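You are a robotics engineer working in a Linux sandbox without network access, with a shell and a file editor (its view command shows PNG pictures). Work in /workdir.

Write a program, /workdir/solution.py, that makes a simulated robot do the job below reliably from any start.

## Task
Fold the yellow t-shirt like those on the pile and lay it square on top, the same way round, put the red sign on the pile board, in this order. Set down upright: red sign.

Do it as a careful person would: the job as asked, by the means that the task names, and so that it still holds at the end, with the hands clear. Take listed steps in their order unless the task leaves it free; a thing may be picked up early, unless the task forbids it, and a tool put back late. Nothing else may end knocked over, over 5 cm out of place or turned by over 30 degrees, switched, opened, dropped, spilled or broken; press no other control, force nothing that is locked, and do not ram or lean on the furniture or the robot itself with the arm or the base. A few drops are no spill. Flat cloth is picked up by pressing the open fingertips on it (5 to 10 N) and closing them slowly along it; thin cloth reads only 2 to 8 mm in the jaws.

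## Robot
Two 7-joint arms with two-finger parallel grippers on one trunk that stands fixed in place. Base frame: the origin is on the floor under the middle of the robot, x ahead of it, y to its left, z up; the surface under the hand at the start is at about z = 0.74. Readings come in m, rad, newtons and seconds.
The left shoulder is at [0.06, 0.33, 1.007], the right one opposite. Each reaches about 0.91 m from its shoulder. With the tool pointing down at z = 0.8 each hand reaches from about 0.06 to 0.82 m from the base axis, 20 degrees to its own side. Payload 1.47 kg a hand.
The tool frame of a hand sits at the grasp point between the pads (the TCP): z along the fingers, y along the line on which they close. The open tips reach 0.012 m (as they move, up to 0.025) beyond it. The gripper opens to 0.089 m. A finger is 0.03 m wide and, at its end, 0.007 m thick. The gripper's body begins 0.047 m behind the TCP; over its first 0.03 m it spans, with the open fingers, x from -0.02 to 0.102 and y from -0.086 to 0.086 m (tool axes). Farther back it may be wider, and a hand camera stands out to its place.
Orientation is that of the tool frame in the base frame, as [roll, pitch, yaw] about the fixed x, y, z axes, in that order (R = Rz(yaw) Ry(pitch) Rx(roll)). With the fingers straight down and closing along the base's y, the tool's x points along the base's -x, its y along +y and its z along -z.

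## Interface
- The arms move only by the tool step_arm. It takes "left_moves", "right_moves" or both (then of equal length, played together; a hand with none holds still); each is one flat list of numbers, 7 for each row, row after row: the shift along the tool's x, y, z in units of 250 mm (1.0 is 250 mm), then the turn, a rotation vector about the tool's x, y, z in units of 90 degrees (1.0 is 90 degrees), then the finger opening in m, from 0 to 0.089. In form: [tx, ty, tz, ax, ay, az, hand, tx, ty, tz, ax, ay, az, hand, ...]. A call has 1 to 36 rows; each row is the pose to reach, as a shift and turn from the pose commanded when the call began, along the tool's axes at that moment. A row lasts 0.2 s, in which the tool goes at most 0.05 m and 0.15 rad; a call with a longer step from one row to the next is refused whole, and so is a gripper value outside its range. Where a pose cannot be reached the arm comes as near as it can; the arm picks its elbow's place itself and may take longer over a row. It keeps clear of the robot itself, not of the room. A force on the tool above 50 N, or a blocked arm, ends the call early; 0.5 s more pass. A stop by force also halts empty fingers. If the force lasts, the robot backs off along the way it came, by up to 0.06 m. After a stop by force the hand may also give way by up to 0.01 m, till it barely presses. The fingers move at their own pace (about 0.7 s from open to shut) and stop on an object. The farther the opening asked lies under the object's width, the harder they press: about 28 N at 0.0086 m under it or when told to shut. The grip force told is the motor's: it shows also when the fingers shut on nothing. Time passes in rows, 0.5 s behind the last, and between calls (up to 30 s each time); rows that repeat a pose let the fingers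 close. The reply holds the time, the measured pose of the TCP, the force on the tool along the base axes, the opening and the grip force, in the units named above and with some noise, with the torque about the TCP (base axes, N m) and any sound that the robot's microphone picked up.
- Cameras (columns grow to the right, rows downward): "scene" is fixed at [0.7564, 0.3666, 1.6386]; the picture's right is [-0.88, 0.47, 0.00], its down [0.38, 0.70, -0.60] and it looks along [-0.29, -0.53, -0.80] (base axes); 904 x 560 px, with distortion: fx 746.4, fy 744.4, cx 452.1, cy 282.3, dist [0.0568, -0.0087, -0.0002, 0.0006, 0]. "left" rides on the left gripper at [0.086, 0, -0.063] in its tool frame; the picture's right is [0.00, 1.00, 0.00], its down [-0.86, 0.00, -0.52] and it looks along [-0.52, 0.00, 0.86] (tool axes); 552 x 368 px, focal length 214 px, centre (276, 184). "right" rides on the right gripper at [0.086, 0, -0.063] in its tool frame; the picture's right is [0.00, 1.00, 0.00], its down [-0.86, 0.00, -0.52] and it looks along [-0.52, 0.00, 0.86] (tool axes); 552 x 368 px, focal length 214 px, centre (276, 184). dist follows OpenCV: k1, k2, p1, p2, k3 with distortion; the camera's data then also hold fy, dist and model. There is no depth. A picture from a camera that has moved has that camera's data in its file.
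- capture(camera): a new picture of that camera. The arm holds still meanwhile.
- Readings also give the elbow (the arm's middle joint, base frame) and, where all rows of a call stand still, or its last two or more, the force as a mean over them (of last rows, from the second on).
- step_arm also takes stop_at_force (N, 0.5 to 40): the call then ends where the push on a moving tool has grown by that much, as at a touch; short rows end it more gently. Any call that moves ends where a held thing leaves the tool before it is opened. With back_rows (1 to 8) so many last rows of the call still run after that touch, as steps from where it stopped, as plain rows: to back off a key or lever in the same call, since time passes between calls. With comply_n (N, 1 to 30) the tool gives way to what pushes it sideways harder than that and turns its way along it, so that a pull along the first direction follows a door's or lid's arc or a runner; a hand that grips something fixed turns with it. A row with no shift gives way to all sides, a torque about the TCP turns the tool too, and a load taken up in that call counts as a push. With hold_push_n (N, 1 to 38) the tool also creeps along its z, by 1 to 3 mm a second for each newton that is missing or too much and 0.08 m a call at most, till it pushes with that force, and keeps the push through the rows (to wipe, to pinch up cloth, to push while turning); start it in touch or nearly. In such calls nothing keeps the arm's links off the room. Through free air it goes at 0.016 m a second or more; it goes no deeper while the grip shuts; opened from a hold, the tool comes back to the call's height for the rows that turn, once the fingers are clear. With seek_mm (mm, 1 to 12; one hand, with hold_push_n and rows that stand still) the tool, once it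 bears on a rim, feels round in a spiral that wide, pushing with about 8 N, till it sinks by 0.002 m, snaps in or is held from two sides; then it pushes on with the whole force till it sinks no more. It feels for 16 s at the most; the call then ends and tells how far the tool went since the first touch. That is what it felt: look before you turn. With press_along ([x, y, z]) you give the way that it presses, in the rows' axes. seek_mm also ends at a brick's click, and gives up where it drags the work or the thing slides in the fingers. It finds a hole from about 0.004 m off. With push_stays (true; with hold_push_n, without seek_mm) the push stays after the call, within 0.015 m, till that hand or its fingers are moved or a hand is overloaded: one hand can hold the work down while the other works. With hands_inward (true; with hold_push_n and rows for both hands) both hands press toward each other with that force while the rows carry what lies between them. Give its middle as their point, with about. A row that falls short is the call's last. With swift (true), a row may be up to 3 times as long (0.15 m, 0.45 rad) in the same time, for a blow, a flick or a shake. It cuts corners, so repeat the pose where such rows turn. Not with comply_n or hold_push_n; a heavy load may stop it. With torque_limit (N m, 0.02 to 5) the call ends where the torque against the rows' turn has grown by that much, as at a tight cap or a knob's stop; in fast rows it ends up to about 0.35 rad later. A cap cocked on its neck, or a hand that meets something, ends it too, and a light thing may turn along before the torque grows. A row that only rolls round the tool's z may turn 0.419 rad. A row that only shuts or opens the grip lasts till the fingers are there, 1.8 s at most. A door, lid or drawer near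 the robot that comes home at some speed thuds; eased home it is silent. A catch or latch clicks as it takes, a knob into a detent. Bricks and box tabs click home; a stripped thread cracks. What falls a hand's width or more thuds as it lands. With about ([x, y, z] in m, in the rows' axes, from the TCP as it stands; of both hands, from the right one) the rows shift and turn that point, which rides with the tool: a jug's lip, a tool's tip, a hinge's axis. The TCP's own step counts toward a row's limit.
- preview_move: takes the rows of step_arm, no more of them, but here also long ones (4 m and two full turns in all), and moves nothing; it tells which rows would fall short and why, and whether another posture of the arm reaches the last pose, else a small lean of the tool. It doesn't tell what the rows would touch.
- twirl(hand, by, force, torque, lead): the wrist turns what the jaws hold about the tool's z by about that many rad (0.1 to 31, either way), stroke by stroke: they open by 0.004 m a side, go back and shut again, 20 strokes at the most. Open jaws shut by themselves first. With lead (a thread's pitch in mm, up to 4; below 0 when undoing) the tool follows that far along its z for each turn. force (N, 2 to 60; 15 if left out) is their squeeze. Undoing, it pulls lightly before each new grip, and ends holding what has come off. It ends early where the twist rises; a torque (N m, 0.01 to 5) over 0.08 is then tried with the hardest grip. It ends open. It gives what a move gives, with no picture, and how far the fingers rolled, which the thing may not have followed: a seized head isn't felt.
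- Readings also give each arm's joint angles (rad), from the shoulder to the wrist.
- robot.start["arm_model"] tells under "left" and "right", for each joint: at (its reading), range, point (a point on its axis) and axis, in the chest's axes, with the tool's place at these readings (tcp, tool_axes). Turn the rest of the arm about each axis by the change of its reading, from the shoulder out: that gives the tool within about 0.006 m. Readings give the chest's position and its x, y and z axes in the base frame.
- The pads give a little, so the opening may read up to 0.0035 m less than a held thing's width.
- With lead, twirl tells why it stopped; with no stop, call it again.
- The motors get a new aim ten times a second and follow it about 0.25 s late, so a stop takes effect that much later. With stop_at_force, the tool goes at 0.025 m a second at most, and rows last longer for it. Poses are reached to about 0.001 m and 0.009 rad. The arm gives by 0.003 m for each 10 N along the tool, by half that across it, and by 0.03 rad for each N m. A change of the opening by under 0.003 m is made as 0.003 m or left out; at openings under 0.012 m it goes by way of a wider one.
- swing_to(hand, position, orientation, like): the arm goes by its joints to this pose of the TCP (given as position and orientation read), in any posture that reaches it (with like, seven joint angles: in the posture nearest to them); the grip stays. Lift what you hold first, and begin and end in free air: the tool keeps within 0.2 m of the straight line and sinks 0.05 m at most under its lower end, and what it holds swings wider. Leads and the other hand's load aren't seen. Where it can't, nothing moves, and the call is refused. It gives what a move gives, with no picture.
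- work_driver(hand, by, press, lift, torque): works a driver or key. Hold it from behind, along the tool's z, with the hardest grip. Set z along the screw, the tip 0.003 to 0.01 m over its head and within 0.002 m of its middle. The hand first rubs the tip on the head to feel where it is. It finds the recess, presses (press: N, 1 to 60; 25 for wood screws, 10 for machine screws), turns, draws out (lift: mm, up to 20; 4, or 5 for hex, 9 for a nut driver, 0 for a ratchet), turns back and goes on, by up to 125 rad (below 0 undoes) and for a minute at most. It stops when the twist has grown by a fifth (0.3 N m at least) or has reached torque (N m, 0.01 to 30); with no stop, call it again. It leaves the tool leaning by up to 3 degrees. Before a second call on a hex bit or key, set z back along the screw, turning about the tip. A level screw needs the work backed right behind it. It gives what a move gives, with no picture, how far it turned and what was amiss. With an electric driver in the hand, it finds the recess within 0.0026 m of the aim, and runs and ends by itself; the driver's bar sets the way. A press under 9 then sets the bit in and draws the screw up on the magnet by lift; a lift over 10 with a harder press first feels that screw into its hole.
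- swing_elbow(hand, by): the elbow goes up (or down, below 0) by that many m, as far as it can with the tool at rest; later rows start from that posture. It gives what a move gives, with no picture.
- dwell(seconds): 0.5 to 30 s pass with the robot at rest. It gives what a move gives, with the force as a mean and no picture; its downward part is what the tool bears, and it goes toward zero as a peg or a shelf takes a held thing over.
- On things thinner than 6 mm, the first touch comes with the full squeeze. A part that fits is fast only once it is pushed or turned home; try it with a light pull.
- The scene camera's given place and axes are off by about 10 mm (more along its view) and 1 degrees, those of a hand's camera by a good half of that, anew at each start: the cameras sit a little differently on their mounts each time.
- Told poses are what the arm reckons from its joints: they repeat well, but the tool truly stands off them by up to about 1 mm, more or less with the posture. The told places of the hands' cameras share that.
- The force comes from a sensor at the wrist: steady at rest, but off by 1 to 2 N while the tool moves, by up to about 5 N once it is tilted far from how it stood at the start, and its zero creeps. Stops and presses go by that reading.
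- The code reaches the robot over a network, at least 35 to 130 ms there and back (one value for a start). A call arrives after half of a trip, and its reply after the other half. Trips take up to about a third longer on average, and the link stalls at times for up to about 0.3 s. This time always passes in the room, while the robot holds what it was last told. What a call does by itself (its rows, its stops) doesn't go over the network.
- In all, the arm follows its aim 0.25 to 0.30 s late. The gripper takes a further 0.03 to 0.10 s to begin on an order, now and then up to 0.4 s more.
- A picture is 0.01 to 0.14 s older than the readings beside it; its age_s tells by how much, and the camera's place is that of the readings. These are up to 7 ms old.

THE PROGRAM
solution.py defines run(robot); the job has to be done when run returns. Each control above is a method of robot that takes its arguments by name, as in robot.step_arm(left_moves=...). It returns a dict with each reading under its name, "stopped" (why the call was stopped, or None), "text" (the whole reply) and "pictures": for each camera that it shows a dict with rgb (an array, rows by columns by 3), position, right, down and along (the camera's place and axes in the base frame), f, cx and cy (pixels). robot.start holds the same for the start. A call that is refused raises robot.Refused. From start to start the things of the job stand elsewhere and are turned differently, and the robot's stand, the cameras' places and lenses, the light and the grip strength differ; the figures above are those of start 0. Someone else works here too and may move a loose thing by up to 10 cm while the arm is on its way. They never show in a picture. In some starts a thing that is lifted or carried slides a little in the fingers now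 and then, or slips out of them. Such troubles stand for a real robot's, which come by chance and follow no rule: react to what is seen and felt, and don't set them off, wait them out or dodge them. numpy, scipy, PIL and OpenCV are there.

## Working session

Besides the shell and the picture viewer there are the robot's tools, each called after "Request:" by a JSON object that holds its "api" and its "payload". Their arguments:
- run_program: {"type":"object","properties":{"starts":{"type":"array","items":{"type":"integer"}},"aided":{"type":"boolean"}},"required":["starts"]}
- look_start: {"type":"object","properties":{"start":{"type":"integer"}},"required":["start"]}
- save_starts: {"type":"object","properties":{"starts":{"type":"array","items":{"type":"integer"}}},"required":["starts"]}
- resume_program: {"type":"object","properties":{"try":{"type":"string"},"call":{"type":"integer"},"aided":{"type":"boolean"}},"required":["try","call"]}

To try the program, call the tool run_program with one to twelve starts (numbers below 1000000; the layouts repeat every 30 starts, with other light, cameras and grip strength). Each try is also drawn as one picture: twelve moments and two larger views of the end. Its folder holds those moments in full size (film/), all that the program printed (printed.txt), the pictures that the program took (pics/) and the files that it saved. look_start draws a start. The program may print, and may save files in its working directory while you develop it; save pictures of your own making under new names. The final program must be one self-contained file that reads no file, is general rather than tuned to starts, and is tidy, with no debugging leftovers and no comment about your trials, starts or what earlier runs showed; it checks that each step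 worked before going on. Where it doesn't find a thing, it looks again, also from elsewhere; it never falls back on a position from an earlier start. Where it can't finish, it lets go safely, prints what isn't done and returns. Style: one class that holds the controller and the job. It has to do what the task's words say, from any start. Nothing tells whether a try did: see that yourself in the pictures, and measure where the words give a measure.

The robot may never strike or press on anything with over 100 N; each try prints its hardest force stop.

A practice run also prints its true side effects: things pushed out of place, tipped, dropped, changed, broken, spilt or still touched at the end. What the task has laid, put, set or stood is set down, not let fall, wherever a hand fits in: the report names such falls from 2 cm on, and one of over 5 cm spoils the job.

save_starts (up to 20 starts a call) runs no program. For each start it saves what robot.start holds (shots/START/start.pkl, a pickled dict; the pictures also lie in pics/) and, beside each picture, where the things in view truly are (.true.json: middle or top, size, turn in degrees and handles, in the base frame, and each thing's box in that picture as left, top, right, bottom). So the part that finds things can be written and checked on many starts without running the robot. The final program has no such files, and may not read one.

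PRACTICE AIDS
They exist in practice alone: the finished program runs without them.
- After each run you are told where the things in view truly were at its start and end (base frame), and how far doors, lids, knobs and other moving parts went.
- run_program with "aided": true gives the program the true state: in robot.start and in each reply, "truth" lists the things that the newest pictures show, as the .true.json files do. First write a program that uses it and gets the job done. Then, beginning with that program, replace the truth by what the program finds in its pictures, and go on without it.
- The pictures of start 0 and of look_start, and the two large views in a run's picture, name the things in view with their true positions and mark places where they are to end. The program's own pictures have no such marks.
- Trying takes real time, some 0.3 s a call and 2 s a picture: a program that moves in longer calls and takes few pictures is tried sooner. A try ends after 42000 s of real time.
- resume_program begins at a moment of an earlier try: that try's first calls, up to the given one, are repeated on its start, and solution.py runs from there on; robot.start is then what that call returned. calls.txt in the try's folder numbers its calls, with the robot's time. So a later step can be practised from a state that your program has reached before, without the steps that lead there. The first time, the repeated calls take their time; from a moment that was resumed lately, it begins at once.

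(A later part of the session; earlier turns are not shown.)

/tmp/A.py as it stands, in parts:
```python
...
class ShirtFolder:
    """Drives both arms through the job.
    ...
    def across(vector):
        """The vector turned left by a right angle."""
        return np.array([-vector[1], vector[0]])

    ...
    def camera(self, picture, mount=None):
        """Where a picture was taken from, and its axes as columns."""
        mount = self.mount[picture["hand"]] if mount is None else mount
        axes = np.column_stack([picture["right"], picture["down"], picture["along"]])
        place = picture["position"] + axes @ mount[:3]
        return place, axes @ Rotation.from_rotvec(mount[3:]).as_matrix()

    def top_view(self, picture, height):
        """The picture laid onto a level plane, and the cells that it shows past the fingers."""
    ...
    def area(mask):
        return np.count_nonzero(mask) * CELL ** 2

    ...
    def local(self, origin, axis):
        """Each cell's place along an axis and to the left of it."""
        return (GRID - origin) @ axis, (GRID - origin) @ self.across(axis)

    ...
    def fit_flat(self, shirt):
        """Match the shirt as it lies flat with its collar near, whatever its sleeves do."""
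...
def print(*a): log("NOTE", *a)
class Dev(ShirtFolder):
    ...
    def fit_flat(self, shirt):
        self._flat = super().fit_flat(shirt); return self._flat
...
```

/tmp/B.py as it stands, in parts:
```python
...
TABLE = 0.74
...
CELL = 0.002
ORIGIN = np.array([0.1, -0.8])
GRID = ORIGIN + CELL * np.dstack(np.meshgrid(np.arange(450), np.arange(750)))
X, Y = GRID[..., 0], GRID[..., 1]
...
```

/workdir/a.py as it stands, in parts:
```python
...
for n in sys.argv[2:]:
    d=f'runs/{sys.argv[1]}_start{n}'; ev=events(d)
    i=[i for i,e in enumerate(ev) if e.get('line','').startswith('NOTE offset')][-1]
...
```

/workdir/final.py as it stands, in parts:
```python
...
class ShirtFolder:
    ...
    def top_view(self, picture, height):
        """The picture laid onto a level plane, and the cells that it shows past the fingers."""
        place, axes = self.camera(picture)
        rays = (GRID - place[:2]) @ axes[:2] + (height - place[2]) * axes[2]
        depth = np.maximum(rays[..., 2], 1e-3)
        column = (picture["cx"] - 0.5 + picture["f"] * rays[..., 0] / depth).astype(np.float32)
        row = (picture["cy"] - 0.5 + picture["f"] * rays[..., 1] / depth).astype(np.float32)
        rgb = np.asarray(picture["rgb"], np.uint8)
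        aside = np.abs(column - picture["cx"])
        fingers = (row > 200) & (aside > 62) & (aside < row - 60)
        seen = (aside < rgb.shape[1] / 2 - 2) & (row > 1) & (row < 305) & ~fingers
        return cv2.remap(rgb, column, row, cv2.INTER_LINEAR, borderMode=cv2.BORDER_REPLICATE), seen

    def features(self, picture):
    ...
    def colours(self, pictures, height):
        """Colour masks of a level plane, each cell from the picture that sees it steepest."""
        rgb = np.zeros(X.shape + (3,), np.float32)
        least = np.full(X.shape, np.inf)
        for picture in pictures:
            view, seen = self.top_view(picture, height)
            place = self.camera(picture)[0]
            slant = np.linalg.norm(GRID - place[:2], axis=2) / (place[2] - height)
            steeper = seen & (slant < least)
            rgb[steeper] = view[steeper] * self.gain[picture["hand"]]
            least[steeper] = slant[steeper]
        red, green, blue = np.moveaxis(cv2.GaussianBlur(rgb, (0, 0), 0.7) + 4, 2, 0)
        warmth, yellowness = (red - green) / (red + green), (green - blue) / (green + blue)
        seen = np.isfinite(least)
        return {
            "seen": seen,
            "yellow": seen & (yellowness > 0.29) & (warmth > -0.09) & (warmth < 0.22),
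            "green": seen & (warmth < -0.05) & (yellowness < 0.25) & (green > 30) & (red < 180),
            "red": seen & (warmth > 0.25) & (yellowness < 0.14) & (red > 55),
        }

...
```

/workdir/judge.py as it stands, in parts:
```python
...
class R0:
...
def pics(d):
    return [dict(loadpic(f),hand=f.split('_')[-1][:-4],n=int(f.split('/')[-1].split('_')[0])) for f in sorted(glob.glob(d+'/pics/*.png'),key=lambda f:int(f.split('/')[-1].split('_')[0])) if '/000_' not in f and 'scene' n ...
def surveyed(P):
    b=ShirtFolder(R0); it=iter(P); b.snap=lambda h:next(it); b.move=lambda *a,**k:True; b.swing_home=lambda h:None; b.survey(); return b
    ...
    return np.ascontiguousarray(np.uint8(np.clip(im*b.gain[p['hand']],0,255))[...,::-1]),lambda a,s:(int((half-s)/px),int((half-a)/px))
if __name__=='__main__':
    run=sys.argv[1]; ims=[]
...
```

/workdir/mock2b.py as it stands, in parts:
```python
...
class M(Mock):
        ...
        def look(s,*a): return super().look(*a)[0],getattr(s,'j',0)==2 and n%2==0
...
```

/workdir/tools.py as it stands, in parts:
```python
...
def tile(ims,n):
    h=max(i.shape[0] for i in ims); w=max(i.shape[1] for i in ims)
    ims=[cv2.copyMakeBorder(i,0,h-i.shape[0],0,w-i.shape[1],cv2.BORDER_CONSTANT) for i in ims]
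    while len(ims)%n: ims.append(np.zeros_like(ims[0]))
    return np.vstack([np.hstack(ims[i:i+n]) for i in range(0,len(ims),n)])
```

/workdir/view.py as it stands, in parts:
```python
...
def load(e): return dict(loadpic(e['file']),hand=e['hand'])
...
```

View /workdir/v/a.png

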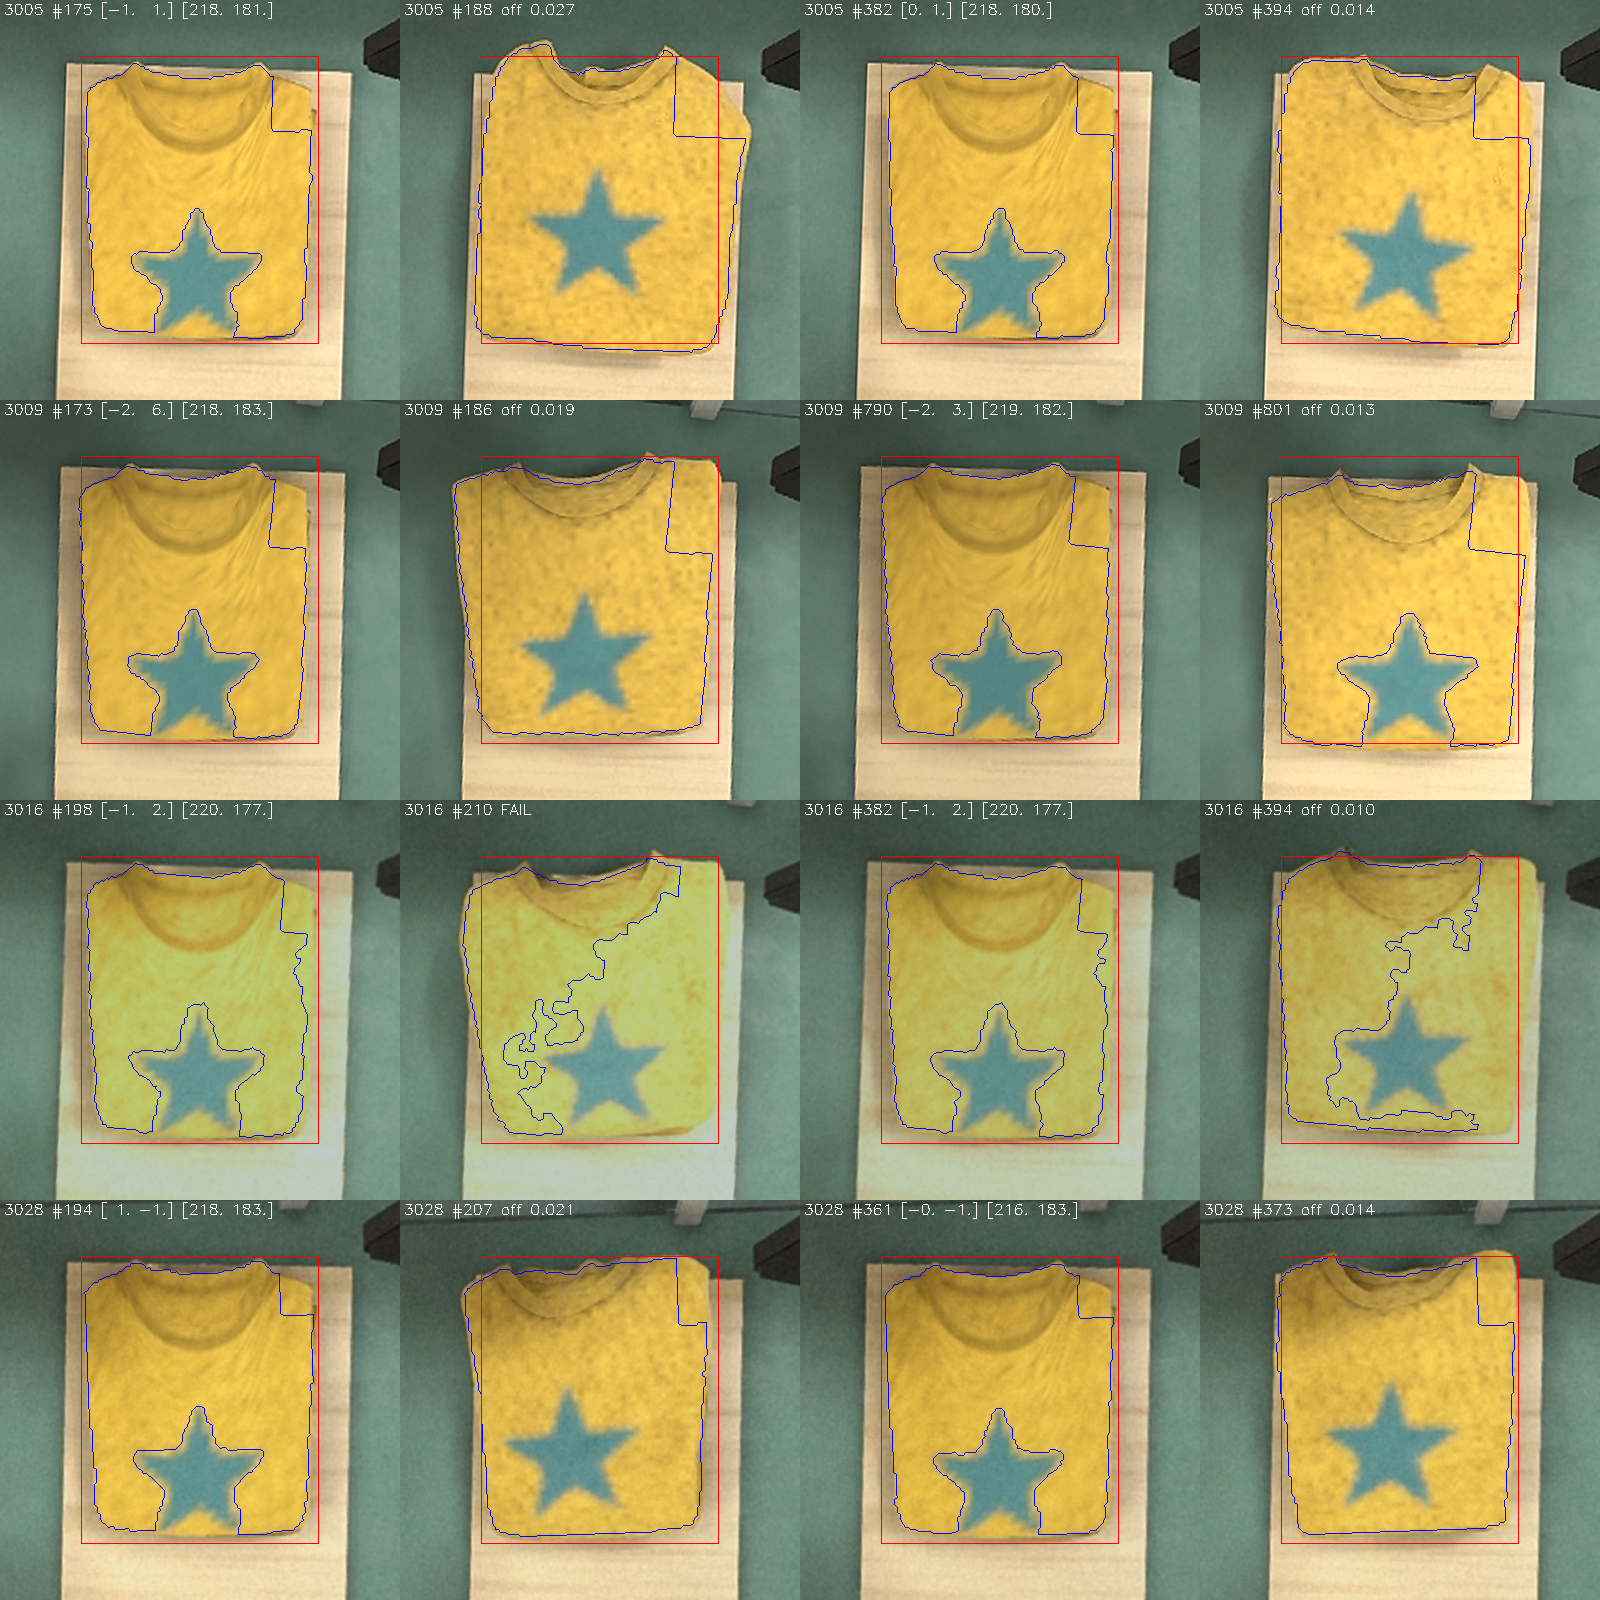

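```bash
cd /workdir; cat > j3.py <<'E'
from judge import *
import os
ims=[]
for run in ('017','015'):
  for l in open(f'runs/{run}.txt'):
    n,px,py,yaw,nx,ny,mx,my=map(float,l.split())
    d=f'runs/{run}_start{int(n)}'; P=pics(d); b=surveyed(P)
    pickle.dump((b.mount,b.gain,b.edge,b.lane,b.pile,b.chest,b.blocked,b.room),open(d+'/state.pkl','wb'))
    c=np.array([px,py]); a=np.radians(yaw+90); ax=np.array([np.cos(a),np.sin(a)]); ac=b.across(ax)
    ref=P[10]; V=[p for p in P if p['hand']=='right' and np.linalg.norm(np.array(p['position'])-ref['position'])<0.025 and np.dot(p['along'],ref['along'])>0.999]
    al,asd=b.local(c,ax); S=[];B=[]
    for p in V[-2:]:
        v,seen=b.top_view(p,0.795); v=cv2.GaussianBlur(v.astype('f4'),(0,0),.7); S.append(v[seen&(np.abs(al)<.085)&(np.abs(asd)<.075)&((al>0.03)|(np.abs(asd)>.07))])
        v,seen=b.top_view(p,0.749); v=cv2.GaussianBlur(v.astype('f4'),(0,0),.7); B.append(v[seen&(al<-.15)&(al>-.2)&(np.abs(asd)<.09)])
    S=np.vstack(S);B=np.vstack(B); g=b.gain['right']
    def yl(v): v=v*g+4; return (v[:,1]-v[:,2])/(v[:,1]+v[:,2])
    def wm(v): v=v*g+4; return (v[:,0]-v[:,1])/(v[:,1]+v[:,0])
    print(int(n),g.round(2),'shirt raw90',np.percentile(S,90,axis=0).round(),'yl',np.percentile(yl(S),[1,50]).round(2),'wm',np.percentile(wm(S),[1,99]).round(2),'board raw',np.median(B,0).round(),'yl',np.percentile(yl(B),[50,99]).round(2),'wm',np.percentile(wm(B),[1,50]).round(2),'left gain',b.gain['left'].round(2))
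E
python j3.py
```

```text
3000 [0.82 0.82 0.81] shirt raw90 [254. 225. 100.] yl [0.28 0.37] wm [0.03 0.11] board raw [254. 246. 196.] yl [0.12 0.13] wm [-0.    0.01] left gain [1.09 1.09 1.05]
3019 [1.07 1.07 1.02] shirt raw90 [234. 196.  88.] yl [0.33 0.39] wm [0.08 0.1 ] board raw [241. 222. 184.] yl [0.12 0.13] wm [0.04 0.05] left gain [1.24 1.3  1.28]
3004 [0.95 0.94 0.93] shirt raw90 [254. 215.  93.] yl [0.36 0.39] wm [0.07 0.1 ] board raw [252. 230. 184.] yl [0.12 0.13] wm [0.02 0.05] left gain [1.12 1.09 1.1 ]
3005 [1.16 1.09 1.12] shirt raw90 [222. 192.  81.] yl [0.33 0.39] wm [0.1  0.11] board raw [225. 210. 162.] yl [0.12 0.13] wm [0.05 0.06] left gain [1.13 1.12 1.14]
3009 [1.01 0.95 0.87] shirt raw90 [246. 215. 101.] yl [0.32 0.38] wm [0.09 0.11] board raw [250. 238. 203.] yl [0.12 0.13] wm [0.04 0.05] left gain [1.14 1.08 1.03]
3013 [0.87 0.88 0.86] shirt raw90 [252. 228. 121.] yl [0.29 0.35] wm [0.03 0.09] board raw [254. 248. 208.] yl [0.09 0.12] wm [0.   0.01] left gain [0.93 1.   1.03]
3015 [0.83 0.85 0.88] shirt raw90 [239. 207.  99.] yl [0.31 0.36] wm [0.04 0.1 ] board raw [241. 230. 186.] yl [0.09 0.11] wm [0.01 0.01] left gain [0.94 0.93 0.95]
3016 [0.75 0.8  0.82] shirt raw90 [255. 242. 130.] yl [0.26 0.32] wm [-0.02  0.09] board raw [254. 253. 210.] yl [0.08 0.11] wm [-0.03 -0.03] left gain [0.83 0.89 0.92]
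3021 [1.08 1.04 1.03] shirt raw90 [232. 204.  93.] yl [0.33 0.38] wm [0.08 0.11] board raw [236. 224. 183.] yl [0.11 0.12] wm [0.04 0.05] left gain [0.99 1.02 1.04]
3023 [0.84 0.81 0.77] shirt raw90 [255. 238. 130.] yl [0.28 0.35] wm [0.03 0.1 ] board raw [247. 241. 217.] yl [0.08 0.11] wm [0.01 0.03] left gain [1.04 0.99 0.93]
3026 [1.12 1.17 1.25] shirt raw90 [231. 184.  73.] yl [0.33 0.4 ] wm [0.08 0.11] board raw [220. 191. 140.] yl [0.12 0.13] wm [0.04 0.05] left gain [1.13 1.15 1.21]
3028 [0.95 1.02 1.14] shirt raw90 [244. 191.  73.] yl [0.34 0.4 ] wm [0.08 0.12] board raw [247. 210. 149.] yl [0.12 0.13] wm [0.04 0.04] left gain [1.06 1.03 1.07]
2010 [0.9  0.9  0.91] shirt raw90 [244. 209.  92.] yl [0.29 0.38] wm [0.07 0.1 ] board raw [242. 223. 176.] yl [0.11 0.13] wm [0.04 0.04] left gain [1.25 1.19 1.17]
2022 [0.94 0.94 0.91] shirt raw90 [230. 187.  84.] yl [0.33 0.39] wm [0.09 0.11] board raw [216. 189. 150.] yl [0.13 0.14] wm [0.06 0.06] left gain [1.05 1.05 1.04]
2018 [0.95 0.91 0.88] shirt raw90 [224. 189.  83.] yl [0.31 0.39] wm [0.1  0.11] board raw [226. 207. 164.] yl [0.13 0.14] wm [0.06 0.06] left gain [1.   0.98 0.99]
2017 [0.92 0.94 0.95] shirt raw90 [233. 191.  82.] yl [0.35 0.38] wm [0.08 0.1 ] board raw [222. 201. 159.] yl [0.11 0.13] wm [0.04 0.04] left gain [0.99 0.96 0.94]
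2024 [0.91 0.96 0.97] shirt raw90 [253. 204.  87.] yl [0.36 0.39] wm [0.07 0.1 ] board raw [248. 215. 168.] yl [0.12 0.13] wm [0.03 0.05] left gain [1.25 1.11 1.05]
2027 [0.94 0.92 0.95] shirt raw90 [254. 226. 102.] yl [0.33 0.38] wm [0.04 0.1 ] board raw [239. 229. 181.] yl [0.11 0.13] wm [0.01 0.03] left gain [1.03 1.02 1.04]
2011 [0.9  0.89 0.86] shirt raw90 [234. 208. 105.] yl [0.31 0.37] wm [0.05 0.1 ] board raw [227. 220. 188.] yl [0.1  0.12] wm [0.02 0.02] left gain [1.02 0.99 0.97]
2012 [0.98 0.92 0.85] shirt raw90 [230. 211. 109.] yl [0.34 0.37] wm [0.06 0.1 ] board raw [229. 228. 203.] yl [0.1  0.12] wm [0.03 0.03] left gain [0.94 0.91 0.85]
2013 [0.84 0.86 0.85] shirt raw90 [254. 211.  92.] yl [0.35 0.39] wm [0.06 0.11] board raw [254. 231. 183.] yl [0.12 0.13] wm [0.02 0.04] left gain [1.04 0.96 0.92]
2020 [0.79 0.82 0.8 ] shirt raw90 [254. 213.  95.] yl [0.36 0.39] wm [0.05 0.1 ] board raw [254. 230. 180.] yl [0.13 0.15] wm [0.01 0.03] left gain [0.87 0.9  0.93]
2021 [1.06 1.02 0.99] shirt raw90 [252. 217. 101.] yl [0.32 0.37] wm [0.06 0.11] board raw [245. 227. 187.] yl [0.11 0.13] wm [0.02 0.06] left gain [1.16 1.12 1.06]
2039 [0.87 0.96 1.04] shirt raw90 [244. 195.  86.] yl [0.33 0.38] wm [0.05 0.1 ] board raw [252. 224. 176.] yl [0.08 0.11] wm [-0.01  0.  ] left gain [1.02 1.1  1.2 ]
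```

```bash
cd /workdir; cat > j4.py <<'E'
"""j4.py RUN START: all overhead looks"""
from judge import *
def state(d,P):
    try:
        b=ShirtFolder(R0); b.move=lambda *a,**k:True
        b.mount,b.gain,b.edge,b.lane,b.pile,b.chest,b.blocked,b.room=pickle.load(open(d+'/state.pkl','rb')); return b
    except FileNotFoundError: return surveyed(P)
def merged(b,ps,z):
    rgb=np.zeros(X.shape+(3,),'u1'); least=np.full(X.shape,np.inf)
    for p in ps:
        v,seen=b.top_view(p,z); pl=b.camera(p)[0]; s=np.linalg.norm(GRID-pl[:2],axis=2)/(pl[2]-z); k=seen&(s<least); rgb[k]=v[k]; least[k]=s[k]
    return rgb
def disp(im,xr,yr,k=1):
    a=[int(round((v-o)/CELL)) for v,o in zip(xr+yr,(ORIGIN[0],)*2+(ORIGIN[1],)*2)]
    im=im[a[2]:a[3],a[0]:a[1]].swapaxes(0,1)[::-1,::-1][:,:,::-1]
    return cv2.resize(np.ascontiguousarray(im),None,fx=k,fy=k,interpolation=cv2.INTER_AREA if k<1 else cv2.INTER_CUBIC)
if __name__=='__main__':
    ims=[]
    for n in sys.argv[2:]:
        d=f'runs/{sys.argv[1]}_start{n}'; P=pics(d); b=state(d,P)
        for p,q in zip(P[10:],P[11:]):
            if p['hand']=='left' and q['hand']=='right' and q['n']==p['n']+1:
                it=iter([p,q]*3); b.snap=lambda h:next(it); s,up=b.look(); pl,fl=b.fit_flat(s)
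                im=merged(b,[p,q],TABLE+.004); cv2.drawContours(im,cv2.findContours(np.uint8(s),cv2.RETR_EXTERNAL,cv2.CHAIN_APPROX_NONE)[0],-1,(0,0,255),1)
                im=disp(im,(b.edge-.05,b.edge+.53),(-.3,.42),0.62)
                cv2.putText(im,f"{n} #{p['n']} a{b.area(s):.3f} f{fl:.3f} {'UP' if up else ''}",(3,12),0,0.4,(255,255,255),1); ims.append(im)
    cv2.imwrite('v/a.png',tile(ims,8))
E
python j4.py 017 3009
```

```text
(no output)
```

View /workdir/v/a.png

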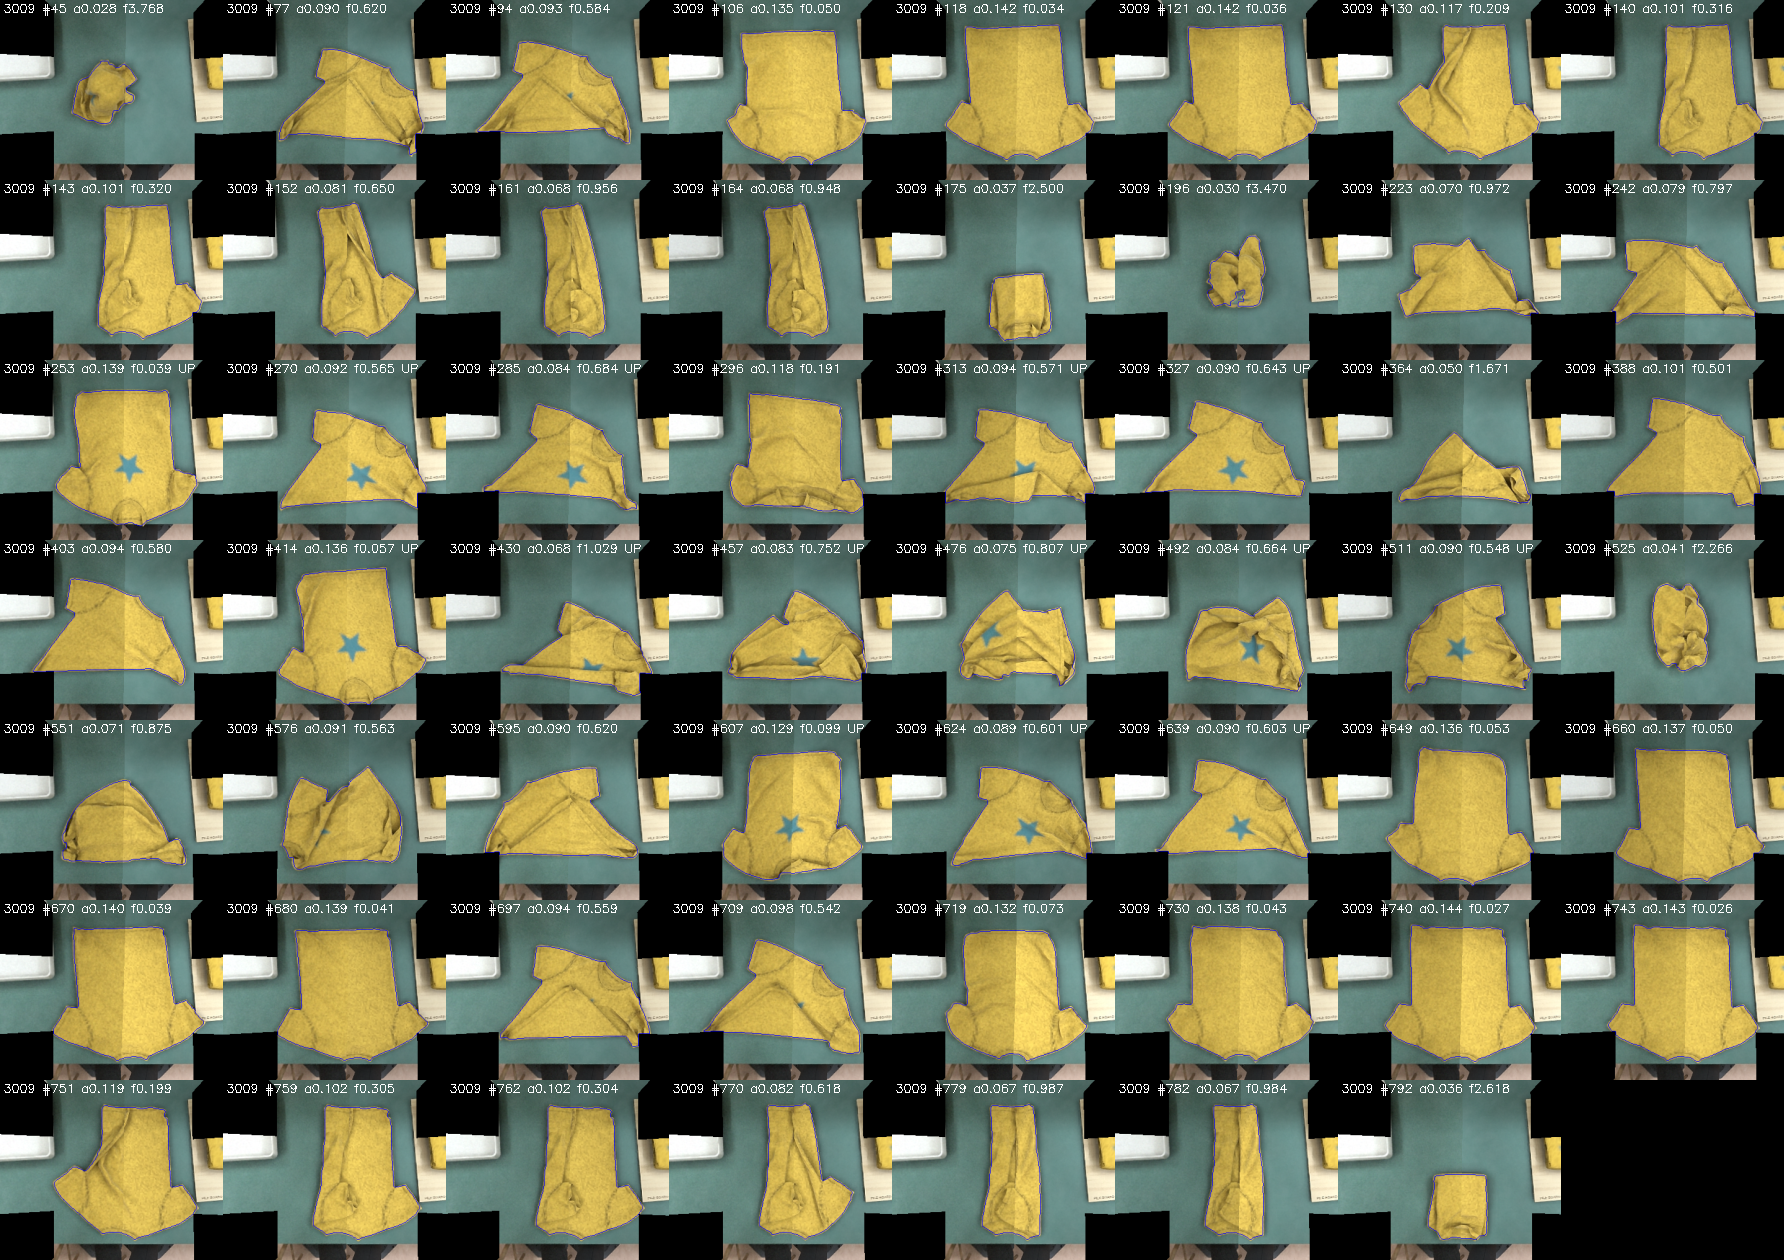

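```bash
cd /workdir; cp final.py final_017.py; cat > j5.py <<'E'
from j4 import *
ims=[]
for d in sorted(glob.glob('runs/017_start*')):
    P=pics(d); ref=P[10]; V=[p for p in P if p['hand']=='right' and np.linalg.norm(np.array(p['position'])-ref['position'])<0.025 and np.dot(p['along'],ref['along'])>0.999]
    p=V[-1]; im=np.ascontiguousarray(np.uint8(p['rgb'])[...,::-1]); col,row=np.meshgrid(np.arange(im.shape[1]),np.arange(im.shape[0])); aside=np.abs(col-p['cx'])
    m=(row>200)&(aside>62)&(aside<row-60)|(row>305)
    cv2.drawContours(im,cv2.findContours(np.uint8(m),cv2.RETR_EXTERNAL,cv2.CHAIN_APPROX_NONE)[0],-1,(0,0,255),1)
    cv2.putText(im,d[-4:],(3,14),0,0.5,(255,255,255),1); ims.append(im)
cv2.imwrite('v/a.png',tile(ims,3))
E
python j5.py
```

```text
(no output)
```

View /workdir/v/a.png

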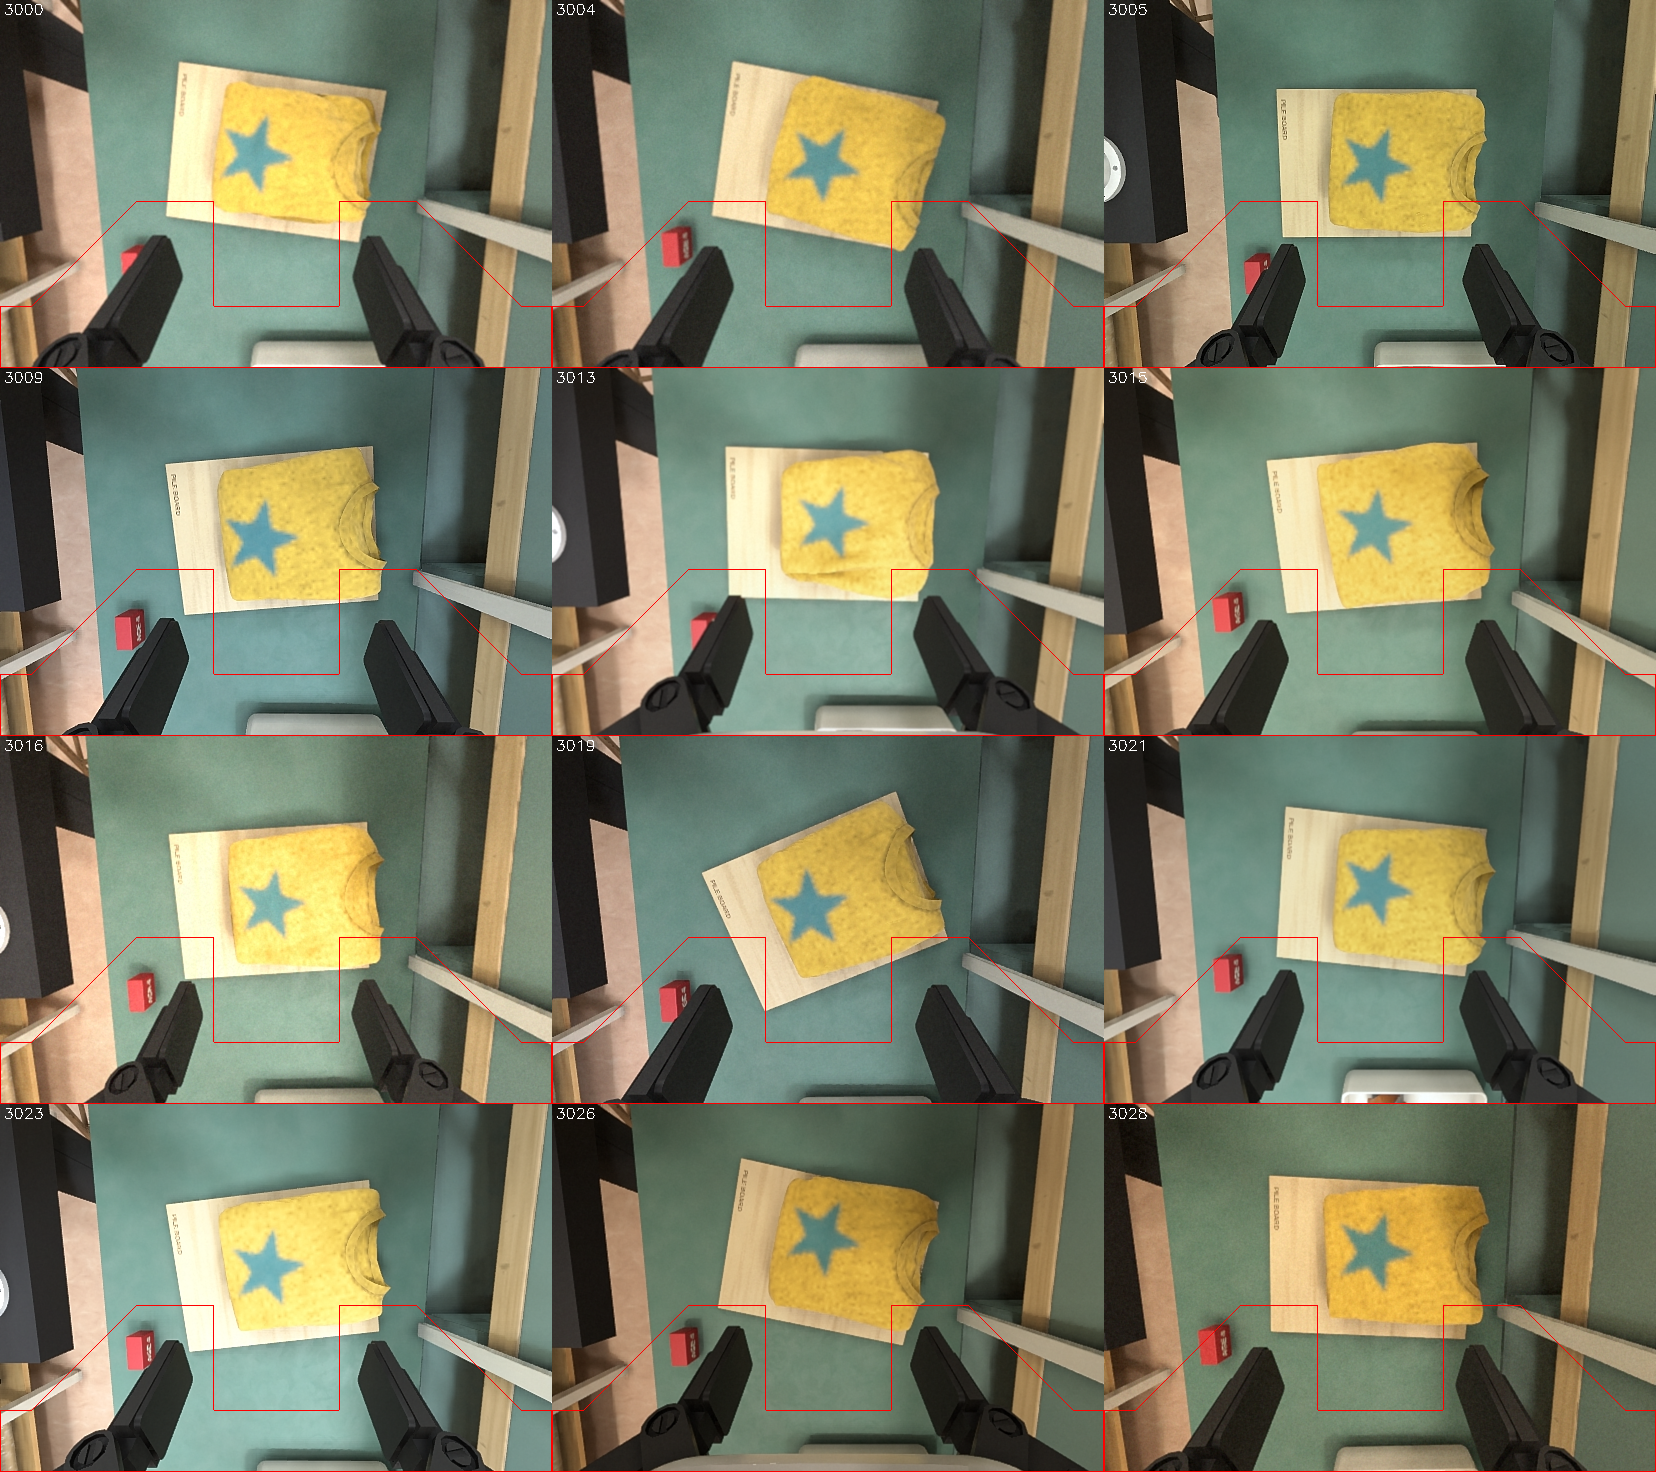

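```bash
cd /workdir; python - <<'E'
s=open('final.py').read()
def rep(a,b):
    global s
    assert s.count(a)==1,a
    s=s.replace(a,b)
rep('''        aside = np.abs(column - picture["cx"])
        fingers = (row > 200) & (aside > 62) & (aside < row - 60)
        seen = (aside < rgb.shape[1] / 2 - 2) & (row > 1) & (row < 305) & ~fingers
        return cv2.remap(rgb, column, row, cv2.INTER_LINEAR, borderMode=cv2.BORDER_REPLICATE), seen
''','''        view = cv2.remap(rgb, column, row, cv2.INTER_LINEAR, borderMode=cv2.BORDER_REPLICATE)
        aside = np.abs(column - picture["cx"])
        fingers = (row > 200) & (aside > 62) & (aside < row - 60) & (view[..., 0] < 130)
        return view, (aside < rgb.shape[1] / 2 - 2) & (row > 1) & (row < 305) & ~fingers
''')
rep('''        least = np.full(X.shape, np.inf)
''','''        glare = np.zeros(X.shape, bool)  # overexposed cells, whose colours come out pale
        least = np.full(X.shape, np.inf)
''')
rep('''            least[steeper] = slant[steeper]
''','''            glare[steeper] = view[steeper, 0] > 240
            least[steeper] = slant[steeper]
''')
rep('''            "yellow": seen & (yellowness > 0.29) & (warmth > -0.09) & (warmth < 0.22),
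            "green": seen & (warmth < -0.05) & (yellowness < 0.25) & (green > 30) & (red < 180),
''','''            "yellow": (yellowness > np.where(glare, 0.21, 0.29)) & (np.abs(warmth - 0.065) < 0.155),
            "green": (warmth < -0.05) & (yellowness < 0.25) & (green > 30) & (red < 180) & ~glare,
''')
open('final.py','w').write(s)
E
sed -n '/def colours/,/# ---- Masks/p' final.py
```

```text
    def colours(self, pictures, height):
        """Colour masks of a level plane, each cell from the picture that sees it steepest."""
        rgb = np.zeros(X.shape + (3,), np.float32)
        glare = np.zeros(X.shape, bool)  # overexposed cells, whose colours come out pale
        least = np.full(X.shape, np.inf)
        for picture in pictures:
            view, seen = self.top_view(picture, height)
            place = self.camera(picture)[0]
            slant = np.linalg.norm(GRID - place[:2], axis=2) / (place[2] - height)
            steeper = seen & (slant < least)
            rgb[steeper] = view[steeper] * self.gain[picture["hand"]]
            glare[steeper] = view[steeper, 0] > 240
            least[steeper] = slant[steeper]
        red, green, blue = np.moveaxis(cv2.GaussianBlur(rgb, (0, 0), 0.7) + 4, 2, 0)
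        warmth, yellowness = (red - green) / (red + green), (green - blue) / (green + blue)
        seen = np.isfinite(least)
        return {
            "seen": seen,
            "yellow": (yellowness > np.where(glare, 0.21, 0.29)) & (np.abs(warmth - 0.065) < 0.155),
            "green": (warmth < -0.05) & (yellowness < 0.25) & (green > 30) & (red < 180) & ~glare,
            "red": seen & (warmth > 0.25) & (yellowness < 0.14) & (red > 55),
        }

    # ---- Masks ----
```

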